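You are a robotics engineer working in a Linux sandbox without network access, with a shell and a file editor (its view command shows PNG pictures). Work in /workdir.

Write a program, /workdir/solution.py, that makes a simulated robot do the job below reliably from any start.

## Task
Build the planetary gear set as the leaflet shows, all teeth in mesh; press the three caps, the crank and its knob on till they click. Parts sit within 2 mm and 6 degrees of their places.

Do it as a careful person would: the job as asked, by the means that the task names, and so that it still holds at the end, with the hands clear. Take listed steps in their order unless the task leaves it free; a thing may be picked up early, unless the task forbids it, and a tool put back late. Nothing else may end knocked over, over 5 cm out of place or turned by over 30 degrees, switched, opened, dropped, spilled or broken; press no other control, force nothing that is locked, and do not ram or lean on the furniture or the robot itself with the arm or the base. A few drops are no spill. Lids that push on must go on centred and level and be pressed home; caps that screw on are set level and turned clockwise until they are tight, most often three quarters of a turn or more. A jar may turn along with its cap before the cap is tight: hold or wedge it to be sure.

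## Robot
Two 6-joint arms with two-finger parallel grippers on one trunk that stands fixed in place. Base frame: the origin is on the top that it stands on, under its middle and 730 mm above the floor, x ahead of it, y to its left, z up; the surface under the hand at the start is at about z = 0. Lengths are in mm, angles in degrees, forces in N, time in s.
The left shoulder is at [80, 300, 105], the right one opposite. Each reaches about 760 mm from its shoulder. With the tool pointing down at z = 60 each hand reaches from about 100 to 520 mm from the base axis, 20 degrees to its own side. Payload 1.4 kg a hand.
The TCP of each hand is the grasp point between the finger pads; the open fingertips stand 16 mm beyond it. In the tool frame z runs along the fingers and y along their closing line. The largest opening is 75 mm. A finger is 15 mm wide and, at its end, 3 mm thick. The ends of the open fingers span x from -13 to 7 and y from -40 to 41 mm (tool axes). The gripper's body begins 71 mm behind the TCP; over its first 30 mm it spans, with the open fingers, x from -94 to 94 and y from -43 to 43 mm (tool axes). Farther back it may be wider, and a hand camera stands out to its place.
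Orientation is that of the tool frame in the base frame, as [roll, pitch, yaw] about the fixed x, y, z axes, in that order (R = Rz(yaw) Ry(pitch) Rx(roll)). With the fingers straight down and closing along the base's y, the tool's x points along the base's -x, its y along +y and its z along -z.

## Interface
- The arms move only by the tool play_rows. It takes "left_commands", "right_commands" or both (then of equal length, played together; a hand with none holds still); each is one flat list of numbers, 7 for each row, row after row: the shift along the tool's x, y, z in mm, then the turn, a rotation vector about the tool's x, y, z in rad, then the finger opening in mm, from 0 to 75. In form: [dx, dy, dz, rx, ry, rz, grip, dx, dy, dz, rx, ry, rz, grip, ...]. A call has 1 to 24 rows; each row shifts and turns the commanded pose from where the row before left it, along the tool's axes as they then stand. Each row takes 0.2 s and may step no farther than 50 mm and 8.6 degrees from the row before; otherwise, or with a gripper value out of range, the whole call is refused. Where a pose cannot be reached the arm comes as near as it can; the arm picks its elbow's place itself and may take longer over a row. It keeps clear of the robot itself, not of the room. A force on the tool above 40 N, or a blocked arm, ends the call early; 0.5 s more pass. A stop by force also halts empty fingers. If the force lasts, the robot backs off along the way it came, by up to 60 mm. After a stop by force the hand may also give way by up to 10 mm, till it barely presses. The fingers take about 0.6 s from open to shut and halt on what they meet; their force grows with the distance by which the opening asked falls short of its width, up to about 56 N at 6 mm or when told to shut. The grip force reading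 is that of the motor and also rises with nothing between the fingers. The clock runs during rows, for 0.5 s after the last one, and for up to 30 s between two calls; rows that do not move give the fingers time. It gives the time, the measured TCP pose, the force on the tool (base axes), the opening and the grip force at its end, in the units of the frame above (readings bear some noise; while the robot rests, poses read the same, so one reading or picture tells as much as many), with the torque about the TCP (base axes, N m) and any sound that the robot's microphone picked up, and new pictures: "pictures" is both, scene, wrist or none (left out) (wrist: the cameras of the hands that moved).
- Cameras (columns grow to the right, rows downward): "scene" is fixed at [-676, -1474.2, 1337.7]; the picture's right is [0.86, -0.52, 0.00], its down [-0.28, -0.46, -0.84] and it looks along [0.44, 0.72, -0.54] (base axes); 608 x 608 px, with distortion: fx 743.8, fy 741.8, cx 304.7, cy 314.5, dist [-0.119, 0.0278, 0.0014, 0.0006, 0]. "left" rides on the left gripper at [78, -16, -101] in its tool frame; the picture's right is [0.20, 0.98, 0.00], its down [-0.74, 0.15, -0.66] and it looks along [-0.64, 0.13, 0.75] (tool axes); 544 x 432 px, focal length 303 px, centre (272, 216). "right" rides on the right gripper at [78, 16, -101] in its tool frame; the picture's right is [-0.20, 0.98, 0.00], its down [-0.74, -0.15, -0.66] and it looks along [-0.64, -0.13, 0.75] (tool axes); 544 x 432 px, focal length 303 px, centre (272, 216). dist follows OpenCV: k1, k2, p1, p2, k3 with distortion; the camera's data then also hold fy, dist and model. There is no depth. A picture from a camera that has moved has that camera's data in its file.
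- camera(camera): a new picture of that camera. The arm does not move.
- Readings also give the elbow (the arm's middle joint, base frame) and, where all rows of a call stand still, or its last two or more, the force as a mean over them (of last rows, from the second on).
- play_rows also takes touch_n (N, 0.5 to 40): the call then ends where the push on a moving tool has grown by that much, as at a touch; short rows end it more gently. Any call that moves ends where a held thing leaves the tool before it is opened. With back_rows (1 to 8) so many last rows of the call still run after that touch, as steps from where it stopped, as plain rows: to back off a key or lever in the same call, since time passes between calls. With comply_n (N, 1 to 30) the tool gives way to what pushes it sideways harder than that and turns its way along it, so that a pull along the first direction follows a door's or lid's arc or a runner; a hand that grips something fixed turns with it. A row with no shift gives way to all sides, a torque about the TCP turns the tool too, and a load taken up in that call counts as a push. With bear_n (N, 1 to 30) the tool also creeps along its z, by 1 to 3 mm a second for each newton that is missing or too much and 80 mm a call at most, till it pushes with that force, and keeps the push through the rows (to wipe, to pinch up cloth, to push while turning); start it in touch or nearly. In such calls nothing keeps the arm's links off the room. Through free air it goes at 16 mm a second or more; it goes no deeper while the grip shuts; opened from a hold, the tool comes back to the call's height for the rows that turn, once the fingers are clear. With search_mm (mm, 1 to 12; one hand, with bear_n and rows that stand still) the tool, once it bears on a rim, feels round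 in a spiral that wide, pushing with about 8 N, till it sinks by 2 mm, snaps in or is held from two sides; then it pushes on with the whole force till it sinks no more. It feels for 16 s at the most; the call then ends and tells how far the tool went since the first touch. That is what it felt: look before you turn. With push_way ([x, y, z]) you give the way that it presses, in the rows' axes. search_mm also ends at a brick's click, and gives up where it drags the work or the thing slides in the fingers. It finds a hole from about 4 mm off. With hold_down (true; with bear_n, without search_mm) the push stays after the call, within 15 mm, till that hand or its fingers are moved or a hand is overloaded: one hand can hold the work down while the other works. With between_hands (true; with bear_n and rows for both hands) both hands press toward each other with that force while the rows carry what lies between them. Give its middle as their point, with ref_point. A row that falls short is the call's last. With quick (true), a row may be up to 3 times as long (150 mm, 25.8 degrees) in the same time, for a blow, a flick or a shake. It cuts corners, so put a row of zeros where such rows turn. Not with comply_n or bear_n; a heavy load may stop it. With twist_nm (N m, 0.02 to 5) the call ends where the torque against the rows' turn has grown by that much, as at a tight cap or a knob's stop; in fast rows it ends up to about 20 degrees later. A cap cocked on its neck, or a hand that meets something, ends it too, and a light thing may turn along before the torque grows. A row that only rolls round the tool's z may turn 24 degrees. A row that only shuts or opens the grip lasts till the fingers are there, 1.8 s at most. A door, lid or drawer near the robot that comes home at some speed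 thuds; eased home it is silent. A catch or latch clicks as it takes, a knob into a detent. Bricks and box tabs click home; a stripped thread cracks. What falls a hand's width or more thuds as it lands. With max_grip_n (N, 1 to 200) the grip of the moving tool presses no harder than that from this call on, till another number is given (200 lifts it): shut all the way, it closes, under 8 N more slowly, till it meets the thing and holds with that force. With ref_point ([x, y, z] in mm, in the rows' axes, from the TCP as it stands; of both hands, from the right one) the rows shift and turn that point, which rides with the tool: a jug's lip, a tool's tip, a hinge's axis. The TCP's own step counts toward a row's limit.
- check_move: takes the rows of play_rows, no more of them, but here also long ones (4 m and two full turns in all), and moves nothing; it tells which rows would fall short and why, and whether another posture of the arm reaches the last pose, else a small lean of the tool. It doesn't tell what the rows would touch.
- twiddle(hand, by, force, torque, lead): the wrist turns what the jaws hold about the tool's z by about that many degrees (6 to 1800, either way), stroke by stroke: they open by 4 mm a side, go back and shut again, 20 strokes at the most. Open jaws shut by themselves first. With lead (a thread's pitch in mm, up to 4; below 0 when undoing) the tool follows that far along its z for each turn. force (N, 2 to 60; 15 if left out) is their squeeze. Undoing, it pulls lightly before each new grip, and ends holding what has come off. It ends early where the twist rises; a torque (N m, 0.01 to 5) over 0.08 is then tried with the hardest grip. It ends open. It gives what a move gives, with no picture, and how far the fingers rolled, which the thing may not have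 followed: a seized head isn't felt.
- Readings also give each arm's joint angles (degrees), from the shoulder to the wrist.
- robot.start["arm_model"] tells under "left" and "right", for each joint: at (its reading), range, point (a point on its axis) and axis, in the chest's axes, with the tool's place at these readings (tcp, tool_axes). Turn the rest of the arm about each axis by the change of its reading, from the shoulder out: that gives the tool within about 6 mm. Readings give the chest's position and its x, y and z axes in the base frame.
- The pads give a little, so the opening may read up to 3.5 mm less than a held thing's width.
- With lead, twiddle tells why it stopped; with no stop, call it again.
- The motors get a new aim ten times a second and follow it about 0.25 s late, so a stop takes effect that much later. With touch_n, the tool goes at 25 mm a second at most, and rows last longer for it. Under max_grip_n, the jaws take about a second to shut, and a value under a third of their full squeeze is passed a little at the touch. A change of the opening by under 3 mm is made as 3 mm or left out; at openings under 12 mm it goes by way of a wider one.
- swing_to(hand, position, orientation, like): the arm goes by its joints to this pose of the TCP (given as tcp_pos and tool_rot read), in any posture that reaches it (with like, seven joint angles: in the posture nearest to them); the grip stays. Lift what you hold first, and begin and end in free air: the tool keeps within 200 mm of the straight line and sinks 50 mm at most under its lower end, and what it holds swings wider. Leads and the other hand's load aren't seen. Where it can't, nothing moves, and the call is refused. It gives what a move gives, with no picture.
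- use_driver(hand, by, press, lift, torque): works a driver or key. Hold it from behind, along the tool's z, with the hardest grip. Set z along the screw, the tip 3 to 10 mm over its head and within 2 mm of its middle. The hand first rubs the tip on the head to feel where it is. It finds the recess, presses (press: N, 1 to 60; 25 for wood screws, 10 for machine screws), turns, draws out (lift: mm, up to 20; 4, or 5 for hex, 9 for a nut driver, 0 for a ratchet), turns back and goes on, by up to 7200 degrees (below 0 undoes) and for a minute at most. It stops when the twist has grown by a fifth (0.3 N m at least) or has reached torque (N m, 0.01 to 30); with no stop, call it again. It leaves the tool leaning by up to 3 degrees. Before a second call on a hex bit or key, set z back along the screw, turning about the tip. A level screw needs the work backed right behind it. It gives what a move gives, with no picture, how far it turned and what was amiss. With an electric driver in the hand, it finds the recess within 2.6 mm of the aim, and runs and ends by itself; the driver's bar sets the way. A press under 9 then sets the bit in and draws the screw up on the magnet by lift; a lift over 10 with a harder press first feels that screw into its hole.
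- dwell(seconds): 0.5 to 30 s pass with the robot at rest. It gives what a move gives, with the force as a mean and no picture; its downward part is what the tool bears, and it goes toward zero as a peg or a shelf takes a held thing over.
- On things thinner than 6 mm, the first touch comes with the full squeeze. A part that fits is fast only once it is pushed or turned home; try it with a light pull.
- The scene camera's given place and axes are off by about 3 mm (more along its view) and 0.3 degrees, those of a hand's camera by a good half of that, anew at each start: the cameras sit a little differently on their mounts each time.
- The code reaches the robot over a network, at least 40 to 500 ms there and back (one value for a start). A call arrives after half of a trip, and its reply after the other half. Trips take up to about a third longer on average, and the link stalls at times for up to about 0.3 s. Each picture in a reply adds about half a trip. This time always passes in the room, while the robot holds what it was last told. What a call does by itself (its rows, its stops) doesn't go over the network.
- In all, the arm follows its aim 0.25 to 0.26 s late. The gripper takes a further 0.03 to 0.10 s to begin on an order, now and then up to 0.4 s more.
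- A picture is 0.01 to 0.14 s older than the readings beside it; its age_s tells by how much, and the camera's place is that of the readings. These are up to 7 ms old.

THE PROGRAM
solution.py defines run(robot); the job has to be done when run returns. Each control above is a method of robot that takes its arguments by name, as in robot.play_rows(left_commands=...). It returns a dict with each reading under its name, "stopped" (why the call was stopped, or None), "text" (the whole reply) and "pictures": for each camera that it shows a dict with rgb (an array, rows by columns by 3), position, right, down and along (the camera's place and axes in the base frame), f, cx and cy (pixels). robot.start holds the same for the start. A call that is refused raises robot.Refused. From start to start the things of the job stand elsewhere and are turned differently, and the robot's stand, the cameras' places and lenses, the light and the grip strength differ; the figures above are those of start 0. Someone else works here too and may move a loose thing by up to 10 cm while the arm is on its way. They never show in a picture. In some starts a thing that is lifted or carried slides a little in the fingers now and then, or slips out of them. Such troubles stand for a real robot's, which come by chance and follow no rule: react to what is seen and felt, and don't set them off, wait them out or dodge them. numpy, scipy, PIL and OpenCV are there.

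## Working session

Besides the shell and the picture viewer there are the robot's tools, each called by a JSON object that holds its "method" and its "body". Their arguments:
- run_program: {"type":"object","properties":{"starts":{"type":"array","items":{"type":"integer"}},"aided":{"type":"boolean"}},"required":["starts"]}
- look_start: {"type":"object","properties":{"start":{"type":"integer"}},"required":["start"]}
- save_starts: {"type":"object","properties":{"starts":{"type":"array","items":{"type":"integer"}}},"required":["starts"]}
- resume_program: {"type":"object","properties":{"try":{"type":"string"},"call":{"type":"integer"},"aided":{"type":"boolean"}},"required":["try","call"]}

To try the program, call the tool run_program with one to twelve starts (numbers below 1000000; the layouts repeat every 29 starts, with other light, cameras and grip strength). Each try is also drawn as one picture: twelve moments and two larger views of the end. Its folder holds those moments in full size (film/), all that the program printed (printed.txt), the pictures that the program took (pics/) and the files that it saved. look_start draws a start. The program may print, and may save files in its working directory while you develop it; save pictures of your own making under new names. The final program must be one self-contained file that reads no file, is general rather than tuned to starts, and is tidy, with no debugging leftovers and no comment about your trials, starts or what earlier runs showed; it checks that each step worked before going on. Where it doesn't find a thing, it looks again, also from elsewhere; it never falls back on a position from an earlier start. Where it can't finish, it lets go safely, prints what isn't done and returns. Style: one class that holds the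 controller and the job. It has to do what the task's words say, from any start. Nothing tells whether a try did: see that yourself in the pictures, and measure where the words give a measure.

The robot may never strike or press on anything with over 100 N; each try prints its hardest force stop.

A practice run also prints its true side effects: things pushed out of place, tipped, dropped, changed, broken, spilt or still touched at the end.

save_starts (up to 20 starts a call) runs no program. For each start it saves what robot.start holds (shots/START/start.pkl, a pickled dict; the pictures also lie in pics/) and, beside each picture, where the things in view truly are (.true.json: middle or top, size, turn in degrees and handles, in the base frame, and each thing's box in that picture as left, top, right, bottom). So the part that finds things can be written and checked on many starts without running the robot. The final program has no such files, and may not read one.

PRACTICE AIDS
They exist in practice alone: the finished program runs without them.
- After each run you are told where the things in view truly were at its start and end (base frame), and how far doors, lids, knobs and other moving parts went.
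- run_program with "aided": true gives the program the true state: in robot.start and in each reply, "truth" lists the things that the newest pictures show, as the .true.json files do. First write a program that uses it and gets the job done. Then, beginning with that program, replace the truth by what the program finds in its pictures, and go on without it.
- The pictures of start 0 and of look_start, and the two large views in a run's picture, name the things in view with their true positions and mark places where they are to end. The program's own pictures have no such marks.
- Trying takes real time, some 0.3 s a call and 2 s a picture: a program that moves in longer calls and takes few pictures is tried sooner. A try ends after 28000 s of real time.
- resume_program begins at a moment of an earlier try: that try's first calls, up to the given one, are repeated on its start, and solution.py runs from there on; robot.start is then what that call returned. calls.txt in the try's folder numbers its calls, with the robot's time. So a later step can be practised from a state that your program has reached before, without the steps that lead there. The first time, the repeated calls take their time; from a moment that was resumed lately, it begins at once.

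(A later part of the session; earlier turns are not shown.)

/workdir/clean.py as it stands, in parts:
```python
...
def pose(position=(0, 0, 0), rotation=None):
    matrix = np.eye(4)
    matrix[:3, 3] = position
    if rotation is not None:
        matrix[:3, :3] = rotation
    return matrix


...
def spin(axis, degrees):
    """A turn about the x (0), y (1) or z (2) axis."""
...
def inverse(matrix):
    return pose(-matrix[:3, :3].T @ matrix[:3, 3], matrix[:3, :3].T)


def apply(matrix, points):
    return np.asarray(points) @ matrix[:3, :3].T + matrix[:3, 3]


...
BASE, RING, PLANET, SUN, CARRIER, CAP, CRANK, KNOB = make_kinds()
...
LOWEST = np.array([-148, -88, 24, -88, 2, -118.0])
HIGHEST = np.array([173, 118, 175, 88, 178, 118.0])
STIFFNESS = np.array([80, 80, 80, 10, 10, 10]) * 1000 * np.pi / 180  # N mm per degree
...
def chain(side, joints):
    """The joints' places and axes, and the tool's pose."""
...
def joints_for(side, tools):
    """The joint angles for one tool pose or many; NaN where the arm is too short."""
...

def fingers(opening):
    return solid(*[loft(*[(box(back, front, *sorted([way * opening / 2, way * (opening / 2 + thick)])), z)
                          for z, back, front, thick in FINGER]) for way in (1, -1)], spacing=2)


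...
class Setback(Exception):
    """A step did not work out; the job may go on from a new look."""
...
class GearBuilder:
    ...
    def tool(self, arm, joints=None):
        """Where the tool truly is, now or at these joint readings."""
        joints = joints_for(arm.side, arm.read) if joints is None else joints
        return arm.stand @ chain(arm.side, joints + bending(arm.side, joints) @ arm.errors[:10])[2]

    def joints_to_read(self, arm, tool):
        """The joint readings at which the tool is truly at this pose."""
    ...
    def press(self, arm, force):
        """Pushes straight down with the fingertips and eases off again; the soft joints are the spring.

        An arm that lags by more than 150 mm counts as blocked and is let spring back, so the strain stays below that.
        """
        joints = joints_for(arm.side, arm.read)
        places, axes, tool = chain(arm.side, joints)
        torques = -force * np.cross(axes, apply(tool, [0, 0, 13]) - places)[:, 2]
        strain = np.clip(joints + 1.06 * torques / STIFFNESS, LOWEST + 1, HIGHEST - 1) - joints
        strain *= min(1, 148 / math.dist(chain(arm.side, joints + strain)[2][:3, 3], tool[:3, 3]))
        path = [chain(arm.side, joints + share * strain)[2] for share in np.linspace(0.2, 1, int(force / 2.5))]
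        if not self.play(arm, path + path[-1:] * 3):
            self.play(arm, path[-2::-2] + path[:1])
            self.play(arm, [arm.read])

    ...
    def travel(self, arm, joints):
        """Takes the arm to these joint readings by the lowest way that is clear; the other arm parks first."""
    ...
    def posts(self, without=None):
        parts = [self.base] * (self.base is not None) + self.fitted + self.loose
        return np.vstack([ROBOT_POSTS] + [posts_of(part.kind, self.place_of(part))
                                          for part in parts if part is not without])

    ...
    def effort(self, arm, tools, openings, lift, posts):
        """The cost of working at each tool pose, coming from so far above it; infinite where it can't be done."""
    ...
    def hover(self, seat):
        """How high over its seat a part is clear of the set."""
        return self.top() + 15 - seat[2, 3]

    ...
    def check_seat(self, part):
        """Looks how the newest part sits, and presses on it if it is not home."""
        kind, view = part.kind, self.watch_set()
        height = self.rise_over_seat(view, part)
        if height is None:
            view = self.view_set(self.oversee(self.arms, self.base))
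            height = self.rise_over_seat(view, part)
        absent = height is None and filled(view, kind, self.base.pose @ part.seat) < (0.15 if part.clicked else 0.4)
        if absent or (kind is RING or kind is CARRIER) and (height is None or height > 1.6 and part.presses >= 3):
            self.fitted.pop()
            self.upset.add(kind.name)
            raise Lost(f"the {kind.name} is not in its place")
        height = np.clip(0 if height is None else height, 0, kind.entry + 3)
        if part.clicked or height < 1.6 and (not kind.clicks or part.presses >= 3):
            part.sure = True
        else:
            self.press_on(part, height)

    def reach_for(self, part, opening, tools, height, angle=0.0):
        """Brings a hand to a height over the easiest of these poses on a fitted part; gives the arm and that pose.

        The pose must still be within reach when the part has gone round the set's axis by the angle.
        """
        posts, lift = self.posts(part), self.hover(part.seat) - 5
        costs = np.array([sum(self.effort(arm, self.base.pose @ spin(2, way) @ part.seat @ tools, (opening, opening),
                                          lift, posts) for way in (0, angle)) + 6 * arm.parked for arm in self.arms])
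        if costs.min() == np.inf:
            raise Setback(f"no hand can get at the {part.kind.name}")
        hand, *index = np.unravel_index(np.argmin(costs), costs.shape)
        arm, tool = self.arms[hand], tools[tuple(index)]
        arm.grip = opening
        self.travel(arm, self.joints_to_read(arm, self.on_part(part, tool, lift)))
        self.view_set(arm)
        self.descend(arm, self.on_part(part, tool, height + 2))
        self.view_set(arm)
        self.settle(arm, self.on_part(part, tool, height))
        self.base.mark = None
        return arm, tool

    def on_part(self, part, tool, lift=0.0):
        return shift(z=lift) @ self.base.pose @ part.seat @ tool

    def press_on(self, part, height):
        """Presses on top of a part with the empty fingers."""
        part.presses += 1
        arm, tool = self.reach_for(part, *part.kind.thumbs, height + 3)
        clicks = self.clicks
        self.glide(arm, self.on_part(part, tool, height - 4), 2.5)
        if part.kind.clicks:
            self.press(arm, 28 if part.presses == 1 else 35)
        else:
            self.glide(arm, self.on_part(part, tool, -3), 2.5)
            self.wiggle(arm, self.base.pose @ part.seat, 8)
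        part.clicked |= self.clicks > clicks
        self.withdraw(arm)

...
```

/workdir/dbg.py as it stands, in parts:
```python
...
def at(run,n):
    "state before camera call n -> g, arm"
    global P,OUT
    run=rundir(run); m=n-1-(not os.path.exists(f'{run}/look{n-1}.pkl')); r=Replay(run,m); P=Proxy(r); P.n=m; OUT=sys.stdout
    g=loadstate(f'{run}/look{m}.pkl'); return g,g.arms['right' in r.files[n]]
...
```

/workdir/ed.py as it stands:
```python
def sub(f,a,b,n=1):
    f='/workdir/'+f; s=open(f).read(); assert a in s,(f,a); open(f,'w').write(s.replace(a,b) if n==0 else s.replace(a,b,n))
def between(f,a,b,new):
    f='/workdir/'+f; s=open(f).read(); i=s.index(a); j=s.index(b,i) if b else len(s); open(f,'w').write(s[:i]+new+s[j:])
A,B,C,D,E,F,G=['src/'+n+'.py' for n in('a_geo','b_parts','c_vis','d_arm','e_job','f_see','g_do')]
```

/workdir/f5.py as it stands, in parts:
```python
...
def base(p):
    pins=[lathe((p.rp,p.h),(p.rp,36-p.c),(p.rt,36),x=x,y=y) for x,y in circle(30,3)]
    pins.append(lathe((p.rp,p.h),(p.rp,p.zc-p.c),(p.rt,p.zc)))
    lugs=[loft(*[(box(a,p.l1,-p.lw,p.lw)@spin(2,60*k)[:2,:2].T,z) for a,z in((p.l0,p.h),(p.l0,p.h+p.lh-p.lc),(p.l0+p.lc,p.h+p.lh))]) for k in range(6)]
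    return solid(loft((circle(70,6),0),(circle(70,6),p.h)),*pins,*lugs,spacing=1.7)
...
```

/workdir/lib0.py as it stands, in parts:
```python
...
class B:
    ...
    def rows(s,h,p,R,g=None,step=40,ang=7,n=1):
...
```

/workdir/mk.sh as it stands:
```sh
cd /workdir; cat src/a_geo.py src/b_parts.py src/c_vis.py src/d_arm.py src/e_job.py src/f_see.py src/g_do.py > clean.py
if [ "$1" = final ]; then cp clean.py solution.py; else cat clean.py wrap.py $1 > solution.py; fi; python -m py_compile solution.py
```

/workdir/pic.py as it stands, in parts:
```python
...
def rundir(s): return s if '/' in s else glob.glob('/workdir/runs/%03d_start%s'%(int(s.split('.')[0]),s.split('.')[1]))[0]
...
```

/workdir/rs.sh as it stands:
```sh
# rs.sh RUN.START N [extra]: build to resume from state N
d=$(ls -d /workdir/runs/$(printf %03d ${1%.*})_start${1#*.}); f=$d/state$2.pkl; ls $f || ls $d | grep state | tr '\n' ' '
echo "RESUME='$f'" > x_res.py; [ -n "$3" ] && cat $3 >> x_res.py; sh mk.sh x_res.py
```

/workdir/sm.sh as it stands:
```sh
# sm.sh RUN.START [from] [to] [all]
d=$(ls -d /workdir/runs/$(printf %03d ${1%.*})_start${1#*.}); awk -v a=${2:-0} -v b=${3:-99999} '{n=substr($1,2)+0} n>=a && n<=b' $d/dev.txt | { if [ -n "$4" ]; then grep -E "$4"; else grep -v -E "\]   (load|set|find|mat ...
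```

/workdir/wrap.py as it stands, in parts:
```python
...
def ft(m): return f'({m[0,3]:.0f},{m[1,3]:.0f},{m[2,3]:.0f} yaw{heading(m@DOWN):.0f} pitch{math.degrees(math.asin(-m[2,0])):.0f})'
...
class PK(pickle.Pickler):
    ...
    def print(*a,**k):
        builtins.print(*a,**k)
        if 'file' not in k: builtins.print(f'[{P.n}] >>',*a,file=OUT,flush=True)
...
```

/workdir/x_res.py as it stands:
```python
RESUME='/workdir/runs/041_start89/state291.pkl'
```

```bash
cd /workdir && cat > z7.py <<'E'
from dbg import *
import dbg,re
np.set_printoptions(precision=1,suppress=True,floatmode='fixed')
def fmax(side,tool):
    joints=joints_for(side,tool); places,axes,tool=chain(side,joints)
    best=0
    for force in range(10,61):
        torques=-force*np.cross(axes,apply(tool,[0,0,13])-places)[:,2]
        want=1.06*torques/STIFFNESS
        strain=np.clip(joints+want,LOWEST+1,HIGHEST-1)-joints
        if math.dist(chain(side,joints+strain)[2][:3,3],tool[:3,3])>148: return force-1,'lag',want
        if np.abs(strain-want).max()>1: return force-1,'lim',want
    return 60,'',want
for spec in sys.argv[1:]:
    run=rundir(spec); txt=open(run+'/dev.txt').read()
    m=re.search(r'\[(\d+) \d+\] PRESS_ON crank knob',txt); n=int(m.group(1))
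    g,arm=at(spec,n); part=g.fitted[-1]; opening,tools=KNOB.thumbs
    T=(g.base.pose@part.seat@tools).reshape(-1,4,4); rows=[]
    for a in g.arms:
        c=g.effort(a,T,(0,0),g.hover(part.seat)-5,g.posts(part))+6*a.parked
        for i in np.nonzero(c<np.inf)[0]: rows.append((c[i],a.name,ft(T[i]),*fmax(a.side,T[i]),joints_for(a.side,T[i])))
    rows.sort(key=lambda r:r[0]); print(spec)
    for r in rows[:2]+sorted(rows,key=lambda r:r[0]+max(0,45-r[3])/2)[:3]: print('  ',round(r[0],1),*r[1:])
E
python z7.py 44.104 43.94 44.101 43.96 43.92; grep -n "press 35\|press 28" runs/043_start94/dev.txt | tail -3 | cut -c1-150;  grep -h "press 28\|press 35" runs/04[1-4]*/dev.txt | sed 's/.*press/press/' | awk '{print $2,$6,$NF}' | tr -d ']' | sort -k2 -n | awk '{printf "%s:%s%s ", $1,$2,($3=="SNAP"?"*":"")}'
```

```text
44.104
   1.3 left (470,53,86 yaw77 pitch-25) 29 lag [-0.0 10.2  6.1  2.5 20.9  0.0] [17.9 43.2 61.6 72.8 65.4 95.8]
   1.3 left (469,53,86 yaw-88 pitch25) 35 lag [-0.0 12.6  7.8  7.6  6.4  0.0] [ 28.1  41.4  56.8  68.7  68.9 -57.1]
   1.4 left (467,49,86 yaw32 pitch25) 37 lag [-0.0 13.3  8.0  6.1 -7.7  0.0] [ 35.1  44.0  52.2  73.8 113.2  65.3]
   1.3 left (469,53,86 yaw-88 pitch25) 35 lag [-0.0 12.6  7.8  7.6  6.4  0.0] [ 28.1  41.4  56.8  68.7  68.9 -57.1]
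   1.3 left (467,50,86 yaw17 pitch25) 34 lag [-0.0 12.2  7.8  9.0 -5.9  0.0] [ 34.5  39.2  60.7  64.1 109.6  49.0]
43.94
   0.1 left (409,184,86 yaw18 pitch8) 60  [-0.0 15.9 11.1 -2.7  3.9  0.0] [16.6 23.4 84.1 66.0 94.4 34.0]
   0.1 left (409,183,86 yaw3 pitch8) 60  [-0.0 15.9 11.1 -3.1  2.4 -0.0] [17.4 23.8 83.6 65.2 92.7 19.9]
   0.1 left (409,184,86 yaw18 pitch8) 60  [-0.0 15.9 11.1 -2.7  3.9  0.0] [16.6 23.4 84.1 66.0 94.4 34.0]
   0.1 left (409,183,86 yaw3 pitch8) 60  [-0.0 15.9 11.1 -3.1  2.4 -0.0] [17.4 23.8 83.6 65.2 92.7 19.9]
   0.1 left (409,184,86 yaw33 pitch8) 60  [-0.0 15.9 11.2 -2.2  5.1  0.0] [16.0 22.9 84.8 67.1 95.9 48.3]
44.101
   0.1 right (322,45,86 yaw-55 pitch-8) 39 lag [-0.0 12.4  8.1  3.3 16.5 -0.1] [44.0 32.8 72.8 72.8 82.1 98.8]
   0.1 right (326,42,86 yaw155 pitch-8) 40 lag [ -0.0  12.7   8.1   1.9 -17.1   0.1] [ 61.0  34.3  70.5  74.3  98.0 -94.3]
   0.1 right (323,45,86 yaw95 pitch8) 47 lag [-0.0 15.1  9.0 -1.3 -3.6  0.1] [ 54.5  39.8  58.7  75.0  84.8 -40.6]
   0.1 right (326,43,86 yaw5 pitch8) 47 lag [-0.0 15.1  9.0 -1.2  3.8 -0.1] [50.3 39.6 59.1 75.3 95.7 44.8]
   0.1 right (324,45,86 yaw80 pitch8) 48 lag [-0.0 15.5  9.1 -1.7 -2.5  0.0] [ 53.8  40.4  57.8  74.3  86.5 -26.2]
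43.96
   1.3 left (421,-5,86 yaw-84 pitch25) 34 lag [-0.0 12.1  7.9  9.8  5.1  0.0] [ 37.6  36.8  64.8  60.9  72.4 -43.8]
   1.3 left (422,-5,86 yaw-99 pitch25) 36 lag [-0.0 12.8  7.9  7.1  6.8 -0.0] [ 37.0  40.9  57.6  69.5  68.3 -59.8]
   1.6 left (422,-8,86 yaw-39 pitch15) 39 lag [-0.0 13.9  8.2  5.3 -0.2  0.0] [40.5 45.2 49.7 70.3 90.6  1.2]
   1.8 left (422,-8,86 yaw-54 pitch15) 39 lag [-0.0 13.9  8.2  5.2  0.0  0.0] [ 40.5  45.4  49.3  70.9  86.7 -13.3]
   1.9 left (422,-8,86 yaw-24 pitch15) 39 lag [-0.0 13.9  8.2  5.1 -0.4  0.1] [40.5 45.5 49.1 71.2 94.4 15.8]
43.92
   0.1 left (378,-3,87 yaw62 pitch-8) 39 lag [-0.0 12.6  7.9  2.2 16.4  0.0] [35.0 35.5 68.3 75.3 82.2 96.9]
   0.1 left (381,0,87 yaw-148 pitch-8) 39 lag [ -0.0  12.6   7.9   2.0 -16.7  -0.0] [ 51.8  35.7  68.2  75.4  98.1 -96.5]
   0.5 left (379,-2,87 yaw-103 pitch15) 45 lag [-0.0 14.7  9.2  3.1  0.8 -0.0] [ 43.4  36.6  63.6  72.2  77.2 -59.0]
   0.5 left (379,-1,87 yaw17 pitch15) 45 lag [-0.0 14.7  9.2  3.1 -1.1  0.0] [ 43.4  36.7  63.6  72.3 103.1  59.3]
   0.8 left (379,-1,87 yaw-118 pitch15) 46 lag [-0.0 15.0  9.2  1.6  0.9 -0.0] [ 43.4  38.0  61.3  76.8  75.7 -74.3]
302:[785 1076]   press 28 F [-0.79, 0.75, 27.49] peak [-5.3  0.5 -8.9] after [-0.1 -3.3 -0.9  0.2  0.2 -0.7] 
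312:[811 1116]   press 28 F [-2.03, -1.27, 26.84] peak [-2.6  2.  -8.1] after [ 0.1 -0.8  1.4 -0.5  0.1 -0.3] 
322:[830 1140]   press 35 F [-3.26, -0.12, 32.38] peak [-2.3 -1.1 -7.7] after [-0.4 -2.4 -0.9 -0.4 -0.   0.1] SNAP
28:21.08 28:22.59 28:23.29 28:24.05 28:24.39 28:24.48* 28:24.76 28:24.92* 28:24.99 28:25.07* 28:25.09* 28:25.17* 28:25.38* 28:25.44* 28:25.45* 28:25.52* 28:25.58* 28:25.59 28:25.61* 28:25.61* 28:25.76* 28:25.82 28:25.82* 28:25.84* 28:25.99* 28:26.01 28:26.04* 28:26.22* 28:26.22* 28:26.24* 28:26.42 28:26.45* 28:26.57* 28:26.63 28:26.76 28:26.8* 35:26.81 28:26.84 28:26.97* 35:27.03 28:27.44* 28:27.49 28:27.9 28:28.05* 35:32.38* 
```

```bash
cd /workdir && cat > p_d.py <<'E'
exec(open('ed.py').read())
sub(D,'''def fingers(opening):''','''def give(side, tool):
    """How far each joint's aim has to be ahead of it, and the tool's, for each newton that the fingertips press down."""
    places, axes, tool = chain(side, joints_for(side, tool))
    levers = np.cross(axes, apply(tool, [0, 0, 13]) - places)
    strain = -1.06 * levers[:, 2] / STIFFNESS
    return strain, np.linalg.norm(np.radians(strain) @ levers)


def fingers(opening):''')
sub(E,'''        An arm that lags by more than 150 mm counts as blocked and is let spring back, so the strain stays below that.
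        """
        joints = joints_for(arm.side, arm.read)
        places, axes, tool = chain(arm.side, joints)
        torques = -force * np.cross(axes, apply(tool, [0, 0, 13]) - places)[:, 2]
        strain = np.clip(joints + 1.06 * torques / STIFFNESS, LOWEST + 1, HIGHEST - 1) - joints
        strain *= min(1, 148 / math.dist(chain(arm.side, joints + strain)[2][:3, 3], tool[:3, 3]))
''','''        An arm that lags by more than 150 mm counts as blocked and springs back, which would pull a held part off.
        """
        joints = joints_for(arm.side, arm.read)
        strain = np.clip(joints + force * give(arm.side, arm.read)[0], LOWEST + 1, HIGHEST - 1) - joints
        lag = math.dist(chain(arm.side, joints + strain)[2][:3, 3], arm.read[:3, 3])
        strain *= min(1, (148 if arm.held else 175) / lag)
''')
sub(G,'''    def reach_for(self, part, opening, tools, height, angle=0.0):
        """Brings a hand to a height over the easiest of these poses on a fitted part; gives the arm and that pose.

        The pose must still be within reach when the part has gone round the set's axis by the angle.
        """
''','''    def reach_for(self, part, opening, tools, height, angle=0.0, force=0.0):
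        """Brings a hand to a height over the easiest of these poses on a fitted part; gives the arm and that pose.

        The pose must still be within reach when the part has gone round the set's axis by the angle, and
        the arm should be stiff enough in it to press with the force.
        """
''')
sub(G,'''            raise Setback(f"no hand can get at the {part.kind.name}")
''','''            raise Setback(f"no hand can get at the {part.kind.name}")
        for hand, *index in np.argwhere(costs < np.inf):
            lag = force * give(self.arms[hand].side, self.on_part(part, tools[tuple(index)]))[1]
            costs[(hand, *index)] += (max(lag - 120, 0) / 15) ** 2
''')
sub(G,'''        arm, tool = self.reach_for(part, *part.kind.thumbs, height + 3)
        clicks = self.clicks
''','''        force, clicks = min(25 + 5 * part.presses, 38) * part.kind.clicks, self.clicks
        arm, tool = self.reach_for(part, *part.kind.thumbs, height + 3, force=force)
''')
sub(G,'''        if part.kind.clicks:
            self.press(arm, 28 if part.presses == 1 else 35)
''','''        if force:
            self.press(arm, force)
''')
sub(G,'''height > 1.6 and part.presses >= 3):''','''height > 1.6 and part.presses > 3):''')
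sub(G,'''(not kind.clicks or part.presses >= 3):''','''(not kind.clicks or part.presses > 3):''')
E
python p_d.py; sh mk.sh; cat > z8.py <<'E'
from dbg import *
import dbg,re
np.set_printoptions(precision=1,suppress=True,floatmode='fixed')
def lagof(side,tool,force):
    j=joints_for(side,tool); s=np.clip(j+force*give(side,tool)[0],LOWEST+1,HIGHEST-1)-j
    return math.dist(chain(side,j+s)[2][:3,3],tool[:3,3]), np.abs(s-force*give(side,tool)[0]).max()
for run in sorted(glob.glob('runs/04[134]*'))+sorted(glob.glob('runs/038*')):
    txt=open(run+'/dev.txt').read()
    m=re.search(r'\[(\d+) \d+\] SEAT crank knob',txt)
    if not m: continue
    n=int(m.group(1)); spec=run[5:8]+'.'+run.split('start')[1]
    g,arm=at(spec,n); part=g.fitted[-1]; opening,tools=KNOB.thumbs; line=[]
    for ang in (0,120,240):
        T=(g.base.pose@spin(2,ang)@part.seat@tools).reshape(-1,4,4); rows=[]
        for a in g.arms:
            c=g.effort(a,T,(0,0),g.hover(part.seat)-5,g.posts(part))+6*a.parked
            for i in np.nonzero(c<np.inf)[0]:
                lag=35*give(a.side,T[i])[1]; rows.append((c[i]+(max(lag-120,0)/15)**2,a.name[0],ft(T[i]),lag,*lagof(a.side,T[i],35)))
        r=min(rows); line.append(f'{r[1]} {r[2].split(" ",1)[1][:-1]:16s} c{r[0]:4.1f} lin{r[3]:4.0f} lag{r[4]:4.0f} {"LIM" if r[5]>0.5 else "   "}')
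    print(spec,' | '.join(line))
E
python z8.py
```

```text
041.82 r yaw-9 pitch8     c 6.1 lin  99 lag  96     | r yaw81 pitch15    c 7.2 lin 133 lag 125     | l yaw-84 pitch15   c 1.7 lin 136 lag 127    
041.83 l yaw-69 pitch15   c 8.9 lin 142 lag 132     | l yaw-99 pitch8    c 6.1 lin 106 lag 102     | r yaw96 pitch15    c 0.5 lin 123 lag 115    
041.85 l yaw-114 pitch8   c 0.1 lin 101 lag  96     | l yaw-114 pitch8   c 0.1 lin  84 lag  80     | l yaw-114 pitch8   c 0.1 lin  99 lag  95    
041.87 l yaw-105 pitch8   c 0.1 lin  54 lag  52     | l yaw-45 pitch8    c 0.1 lin  50 lag  48     | l yaw-120 pitch8   c 0.1 lin  62 lag  60    
041.88 l yaw-59 pitch8    c 0.1 lin  85 lag  83     | l yaw-59 pitch8    c 0.1 lin 100 lag  97     | l yaw-59 pitch8    c 0.1 lin 106 lag 103    
041.90 r yaw6 pitch15     c 1.8 lin 137 lag 128     | l yaw36 pitch15    c 6.5 lin 121 lag 114     | l yaw-9 pitch8     c 6.1 lin  91 lag  88    
041.91 l yaw-55 pitch8    c 0.1 lin  95 lag  92     | l yaw20 pitch15    c 0.5 lin 121 lag 114     | l yaw20 pitch15    c 0.7 lin 128 lag 120    
043.92 l yaw-103 pitch15  c 0.5 lin 124 lag 116     | r yaw-58 pitch8    c 6.1 lin 105 lag 100     | r yaw92 pitch15    c 7.5 lin 133 lag 125    
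043.93 r yaw-9 pitch8     c 0.1 lin 107 lag 103     | r yaw-69 pitch8    c 0.1 lin  93 lag  89     | r yaw-24 pitch8    c 0.1 lin 107 lag 103    
043.94 l yaw18 pitch8     c 0.1 lin  90 lag  87     | l yaw-72 pitch15   c 0.5 lin 121 lag 113     | l yaw18 pitch8     c 0.1 lin  94 lag  91    
043.95 l yaw17 pitch15    c 0.5 lin 124 lag 116     | l yaw-73 pitch8    c 0.1 lin  97 lag  94     | l yaw-88 pitch15   c 1.2 lin 133 lag 124    
043.96 l yaw-39 pitch15   c 4.2 lin 144 lag 133     | l yaw-84 pitch8    c 0.1 lin 105 lag 101     | l yaw-9 pitch15    c 1.7 lin 136 lag 127    
043.97 r yaw76 pitch8     c 0.1 lin  91 lag  88     | r yaw106 pitch15   c 0.5 lin 121 lag 114     | r yaw76 pitch8     c 0.1 lin 106 lag 103    
043.98 l yaw-78 pitch8    c 0.1 lin  88 lag  84     | l yaw-78 pitch8    c 0.1 lin  95 lag  91     | l yaw-63 pitch8    c 0.1 lin 107 lag 103    
043.99 l yaw-74 pitch15   c 1.3 lin 134 lag 125     | l yaw-119 pitch8   c 0.1 lin 105 lag 100     | l yaw-89 pitch15   c 1.7 lin 133 lag 125    
044.100 l yaw-97 pitch-8   c 0.1 lin  98 lag  92     | l yaw98 pitch8     c 0.1 lin  98 lag  93     | l yaw-67 pitch-8   c 0.1 lin  84 lag  79    
044.101 r yaw95 pitch8     c 0.1 lin 113 lag 109     | r yaw-25 pitch-8   c 0.1 lin 105 lag 100     | r yaw20 pitch8     c 0.1 lin 113 lag 109    
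044.102 l yaw-44 pitch8    c 0.1 lin  99 lag  96     | l yaw-44 pitch8    c 0.1 lin 108 lag 105     | l yaw31 pitch15    c 1.5 lin 133 lag 125    
044.103 l yaw-93 pitch8    c 0.1 lin  83 lag  80     | l yaw-93 pitch8    c 0.1 lin  92 lag  88     | l yaw-93 pitch8    c 0.1 lin 103 lag  99    
044.104 l yaw32 pitch25    c 6.4 lin 154 lag 141     | l yaw-103 pitch8   c 0.1 lin 108 lag 104     | l yaw17 pitch15    c 0.9 lin 130 lag 122    
044.105 r yaw92 pitch15    c 0.6 lin 125 lag 117     | r yaw92 pitch15    c 1.0 lin 131 lag 122     | r yaw-13 pitch8    c 0.1 lin  98 lag  94    
044.106 l yaw-28 pitch8    c 0.1 lin 102 lag  99     | l yaw17 pitch15    c 1.1 lin 132 lag 123     | l yaw-28 pitch8    c 0.1 lin  96 lag  94    
044.107 l yaw-32 pitch8    c 0.1 lin  76 lag  73     | l yaw-62 pitch8    c 0.1 lin  81 lag  78     | l yaw-32 pitch8    c 0.1 lin  94 lag  91    
038.79 l yaw43 pitch-8    c 0.1 lin  95 lag  90     | l yaw43 pitch-8    c 0.1 lin  79 lag  74     | l yaw-137 pitch8   c 0.1 lin  85 lag  81    
038.80 l yaw-10 pitch8    c 0.1 lin 109 lag 105     | l yaw-100 pitch15  c 0.7 lin 128 lag 120     | l yaw-10 pitch8    c 0.1 lin  96 lag  92    
038.81 l yaw-81 pitch8    c 6.1 lin 107 lag 104     | r yaw84 pitch15    c 2.0 lin 138 lag 128     | l yaw24 pitch25    c15.2 lin 162 lag 146    
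038.82 r yaw87 pitch15    c 7.3 lin 134 lag 125     | l yaw-3 pitch15    c 1.7 lin 136 lag 127     | r yaw-63 pitch8    c 6.1 lin 105 lag 100    
038.83 l yaw-97 pitch8    c 6.1 lin 106 lag 102     | r yaw98 pitch15    c 0.5 lin 123 lag 115     | l yaw-7 pitch15    c 8.9 lin 142 lag 132    
038.84 l yaw19 pitch8     c 0.1 lin  81 lag  78     | l yaw19 pitch8     c 0.1 lin  95 lag  91     | l yaw19 pitch8     c 0.1 lin 100 lag  96    
038.86 r yaw90 pitch8     c 0.1 lin 102 lag  98     | r yaw90 pitch15    c 1.7 lin 135 lag 126     | r yaw-15 pitch15   c 0.6 lin 126 lag 119    
```

```bash
cd /workdir && cat > p_e.py <<'E'
exec(open('ed.py').read())
between(G,'''        posts, lift = self.posts(part), self.hover(part.seat) - 5
''','''        arm.grip = opening
        self.travel(arm, self.joints_to_read(arm, self.on_part(part, tool, lift)))''','''        tools, posts, lift = tools.reshape(-1, 4, 4), self.posts(part), self.hover(part.seat) - 5
        costs = np.array([sum(self.effort(arm, self.base.pose @ spin(2, way) @ part.seat @ tools, (opening, opening),
                                          lift, posts) for way in (0, angle)) + 6 * arm.parked for arm in self.arms])
        if costs.min() == np.inf:
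            raise Setback(f"no hand can get at the {part.kind.name}")
        for hand, index in np.argwhere(costs < np.inf):
            arm = self.arms[hand]
            lag = force * give(arm.side, inverse(arm.stand) @ self.on_part(part, tools[index]))[1]
            costs[hand, index] += (max(lag - 120, 0) / 15) ** 2
        hand, index = np.unravel_index(np.argmin(costs), costs.shape)
        arm, tool = self.arms[hand], tools[index]
''')
E
cat ed.py; python p_e.py; sed -n '/def reach_for/,/def crank_error/p' src/g_do.py; sh rs.sh 44.104 670
```

```text
def sub(f,a,b,n=1):
    f='/workdir/'+f; s=open(f).read(); assert a in s,(f,a); open(f,'w').write(s.replace(a,b) if n==0 else s.replace(a,b,n))
def between(f,a,b,new):
    f='/workdir/'+f; s=open(f).read(); i=s.index(a); j=s.index(b,i) if b else len(s); open(f,'w').write(s[:i]+new+s[j:])
A,B,C,D,E,F,G=['src/'+n+'.py' for n in('a_geo','b_parts','c_vis','d_arm','e_job','f_see','g_do')]
    def reach_for(self, part, opening, tools, height, angle=0.0, force=0.0):
        """Brings a hand to a height over the easiest of these poses on a fitted part; gives the arm and that pose.

        The pose must still be within reach when the part has gone round the set's axis by the angle, and
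        the arm should be stiff enough in it to press with the force.
        """
        tools, posts, lift = tools.reshape(-1, 4, 4), self.posts(part), self.hover(part.seat) - 5
        costs = np.array([sum(self.effort(arm, self.base.pose @ spin(2, way) @ part.seat @ tools, (opening, opening),
                                          lift, posts) for way in (0, angle)) + 6 * arm.parked for arm in self.arms])
        if costs.min() == np.inf:
            raise Setback(f"no hand can get at the {part.kind.name}")
        for hand, index in np.argwhere(costs < np.inf):
            arm = self.arms[hand]
            lag = force * give(arm.side, inverse(arm.stand) @ self.on_part(part, tools[index]))[1]
            costs[hand, index] += (max(lag - 120, 0) / 15) ** 2
        hand, index = np.unravel_index(np.argmin(costs), costs.shape)
        arm, tool = self.arms[hand], tools[index]
        arm.grip = opening
        self.travel(arm, self.joints_to_read(arm, self.on_part(part, tool, lift)))
        self.view_set(arm)
        self.descend(arm, self.on_part(part, tool, height + 2))
        self.view_set(arm)
        self.settle(arm, self.on_part(part, tool, height))
        self.base.mark = None
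        return arm, tool

    def on_part(self, part, tool, lift=0.0):
        return shift(z=lift) @ self.base.pose @ part.seat @ tool

    def press_on(self, part, height):
        """Presses on top of a part with the empty fingers."""
        part.presses += 1
        force, clicks = min(25 + 5 * part.presses, 38) * part.kind.clicks, self.clicks
        arm, tool = self.reach_for(part, *part.kind.thumbs, height + 3, force=force)
        self.glide(arm, self.on_part(part, tool, height - 4), 2.5)
        if force:
            self.press(arm, force)
        else:
            self.glide(arm, self.on_part(part, tool, -3), 2.5)
            self.wiggle(arm, self.base.pose @ part.seat, 8)
        part.clicked |= self.clicks > clicks
        self.withdraw(arm)

    def crank_error(self):
state111.pkl state137.pkl state139.pkl state158.pkl state168.pkl state195.pkl state219.pkl state221.pkl state263.pkl state286.pkl state322.pkl state324.pkl state344.pkl state362.pkl state364.pkl state383.pkl state400.pkl state402.pkl state418.pkl state448.pkl state450.pkl state470.pkl state495.pkl state497.pkl state514.pkl state54.pkl state550.pkl state552.pkl state570.pkl state602.pkl state604.pkl state625.pkl state667.pkl state694.pkl state72.pkl state721.pkl state746.pkl state748.pkl state782.pkl state812.pkl state92.pkl state94.pkl ls: cannot access '/workdir/runs/044_start104/state670.pkl': No such file or directory
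```

```bash
cd /workdir && sh rs.sh 44.104 667
```

```text
/workdir/runs/044_start104/state667.pkl
```

{"method": "resume_program", "body": {"try": "044_start104", "call": 667}}

```text
start 104: the program ran to its end; ended at 1092 s after 68 calls; force stops 0; side effects: none; picture: runs/045_start104/film.png
truly, at the start (base frame, mm): gear base middle [446.0, 44.0, 18.0], turned -81.0 degrees; ring gear middle [445.0, 251.0, 6.0], turned 91.0 degrees; planet gear middle [572.0, -220.0, 6.0], turned 44.0 degrees; planet gear middle [296.0, -183.0, 6.0], turned -105.0 degrees; planet gear middle [346.0, -118.0, 6.0], turned 102.0 degrees; sun gear middle [256.0, -20.0, 21.0], turned 137.0 degrees; planet carrier middle [265.0, 211.0, 4.0], turned 34.0 degrees; pin cap middle [327.0, 31.0, 6.0], turned 118.0 degrees; pin cap middle [377.0, -253.0, 6.0], turned -38.0 degrees; pin cap middle [156.0, 197.0, 6.0], turned 138.0 degrees; crank arm middle [434.0, -220.0, 9.0], turned -85.0 degrees; crank knob middle [205.0, -13.0, 7.0], turned -41.0 degrees; vise head middle [390.0, -305.0, 23.0], turned -98.0 degrees; square stem middle [485.0, -330.0, 60.0], turned -90.0 degrees; brass sleeve middle [400.0, -375.0, 18.0], turned -82.0 degrees; rotary crank middle [317.0, -319.0, 12.0], turned -80.0 degrees
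truly, at the end (base frame, mm): gear base middle [444.0, 43.0, 18.0], turned -76.0 degrees; ring gear middle [444.0, 44.0, 15.0], turned 105.0 degrees; planet gear middle [423.0, 65.0, 15.0], turned -59.0 degrees; planet gear middle [474.0, 51.0, 15.0], turned 3.0 degrees; planet gear middle [436.0, 14.0, 15.0], turned 91.0 degrees; sun gear middle [444.0, 43.0, 30.0], turned 43.0 degrees; planet carrier middle [442.0, 37.0, 25.0], turned 164.0 degrees; pin cap middle [424.0, 65.0, 36.0], turned 58.0 degrees; pin cap middle [473.0, 50.0, 36.0], turned 152.0 degrees; pin cap middle [436.0, 15.0, 36.0], turned -4.0 degrees; crank arm middle [458.0, 55.0, 52.0], turned 43.0 degrees; crank knob middle [472.0, 69.0, 63.0], turned 133.0 degrees; knurled nut middle [320.0, -400.0, 7.0], turned 90.0 degrees; jaw shaft middle [305.0, -530.0, 24.0], turned 90.0 degrees; rotary crank middle [317.0, -319.0, 12.0], turned -80.0 degrees; brass sleeve middle [400.0, -375.0, 18.0], turned -82.0 degrees
The gear set is built.
```

```bash
cd /workdir && sh sm.sh 45.104 600 900 'PLAN|press|lined|lowered|PRESS|SEAT|\[\]|TURN|turned|train|>>' | cut -c1-190; sh sm.sh 44.104 748 900 'TURN|turned|train|>>' | cut -c1-190
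```

```text
[670 1008] SEAT crank knob 1.1 False
[670 1008] PRESS_ON crank knob 1.1286949951569825
[702 1046]       [] 15 z 75.6 F [-0.9, 0.8, 24.4] o 0.0  heard: snap
[704 1048]   press 30 F [-0.26, 0.5, 25.68] peak [ -2.2   2.1 -18. ] after [ 2.2  2.4 -0.6  0.8 -0.3  0. ] SNAP
[707 1051] SEAT crank knob -0.4 True
[709 1054] TURN 35.6
[724 1074]   train 35.7 -> error -0.6
[727 1077]   train 1.8 -> error 0.2
[731 1082]   turned 0.0
[735] >> The set is built.
[750 1112] TURN 35.8
[775 1149]   train 31.2 -> error 5.0
[778 1153]   train 2.4 -> error 2.1
[782 1158]   turned 1.0
[784 1160] TURN 3.1
[802 1186]   train 1.7 -> error 1.7
[805 1190]   train 2.3 -> error 0.5
[808 1194]   train 3.4 -> error -1.5
[812 1199]   turned 0.2
[815] >> Not done: crank knob.
```

```bash
cd /workdir && sh mk.sh && python lint.py | grep -v "no self"
```

```text
long 787 121
unused def __init__
2021 lines
```

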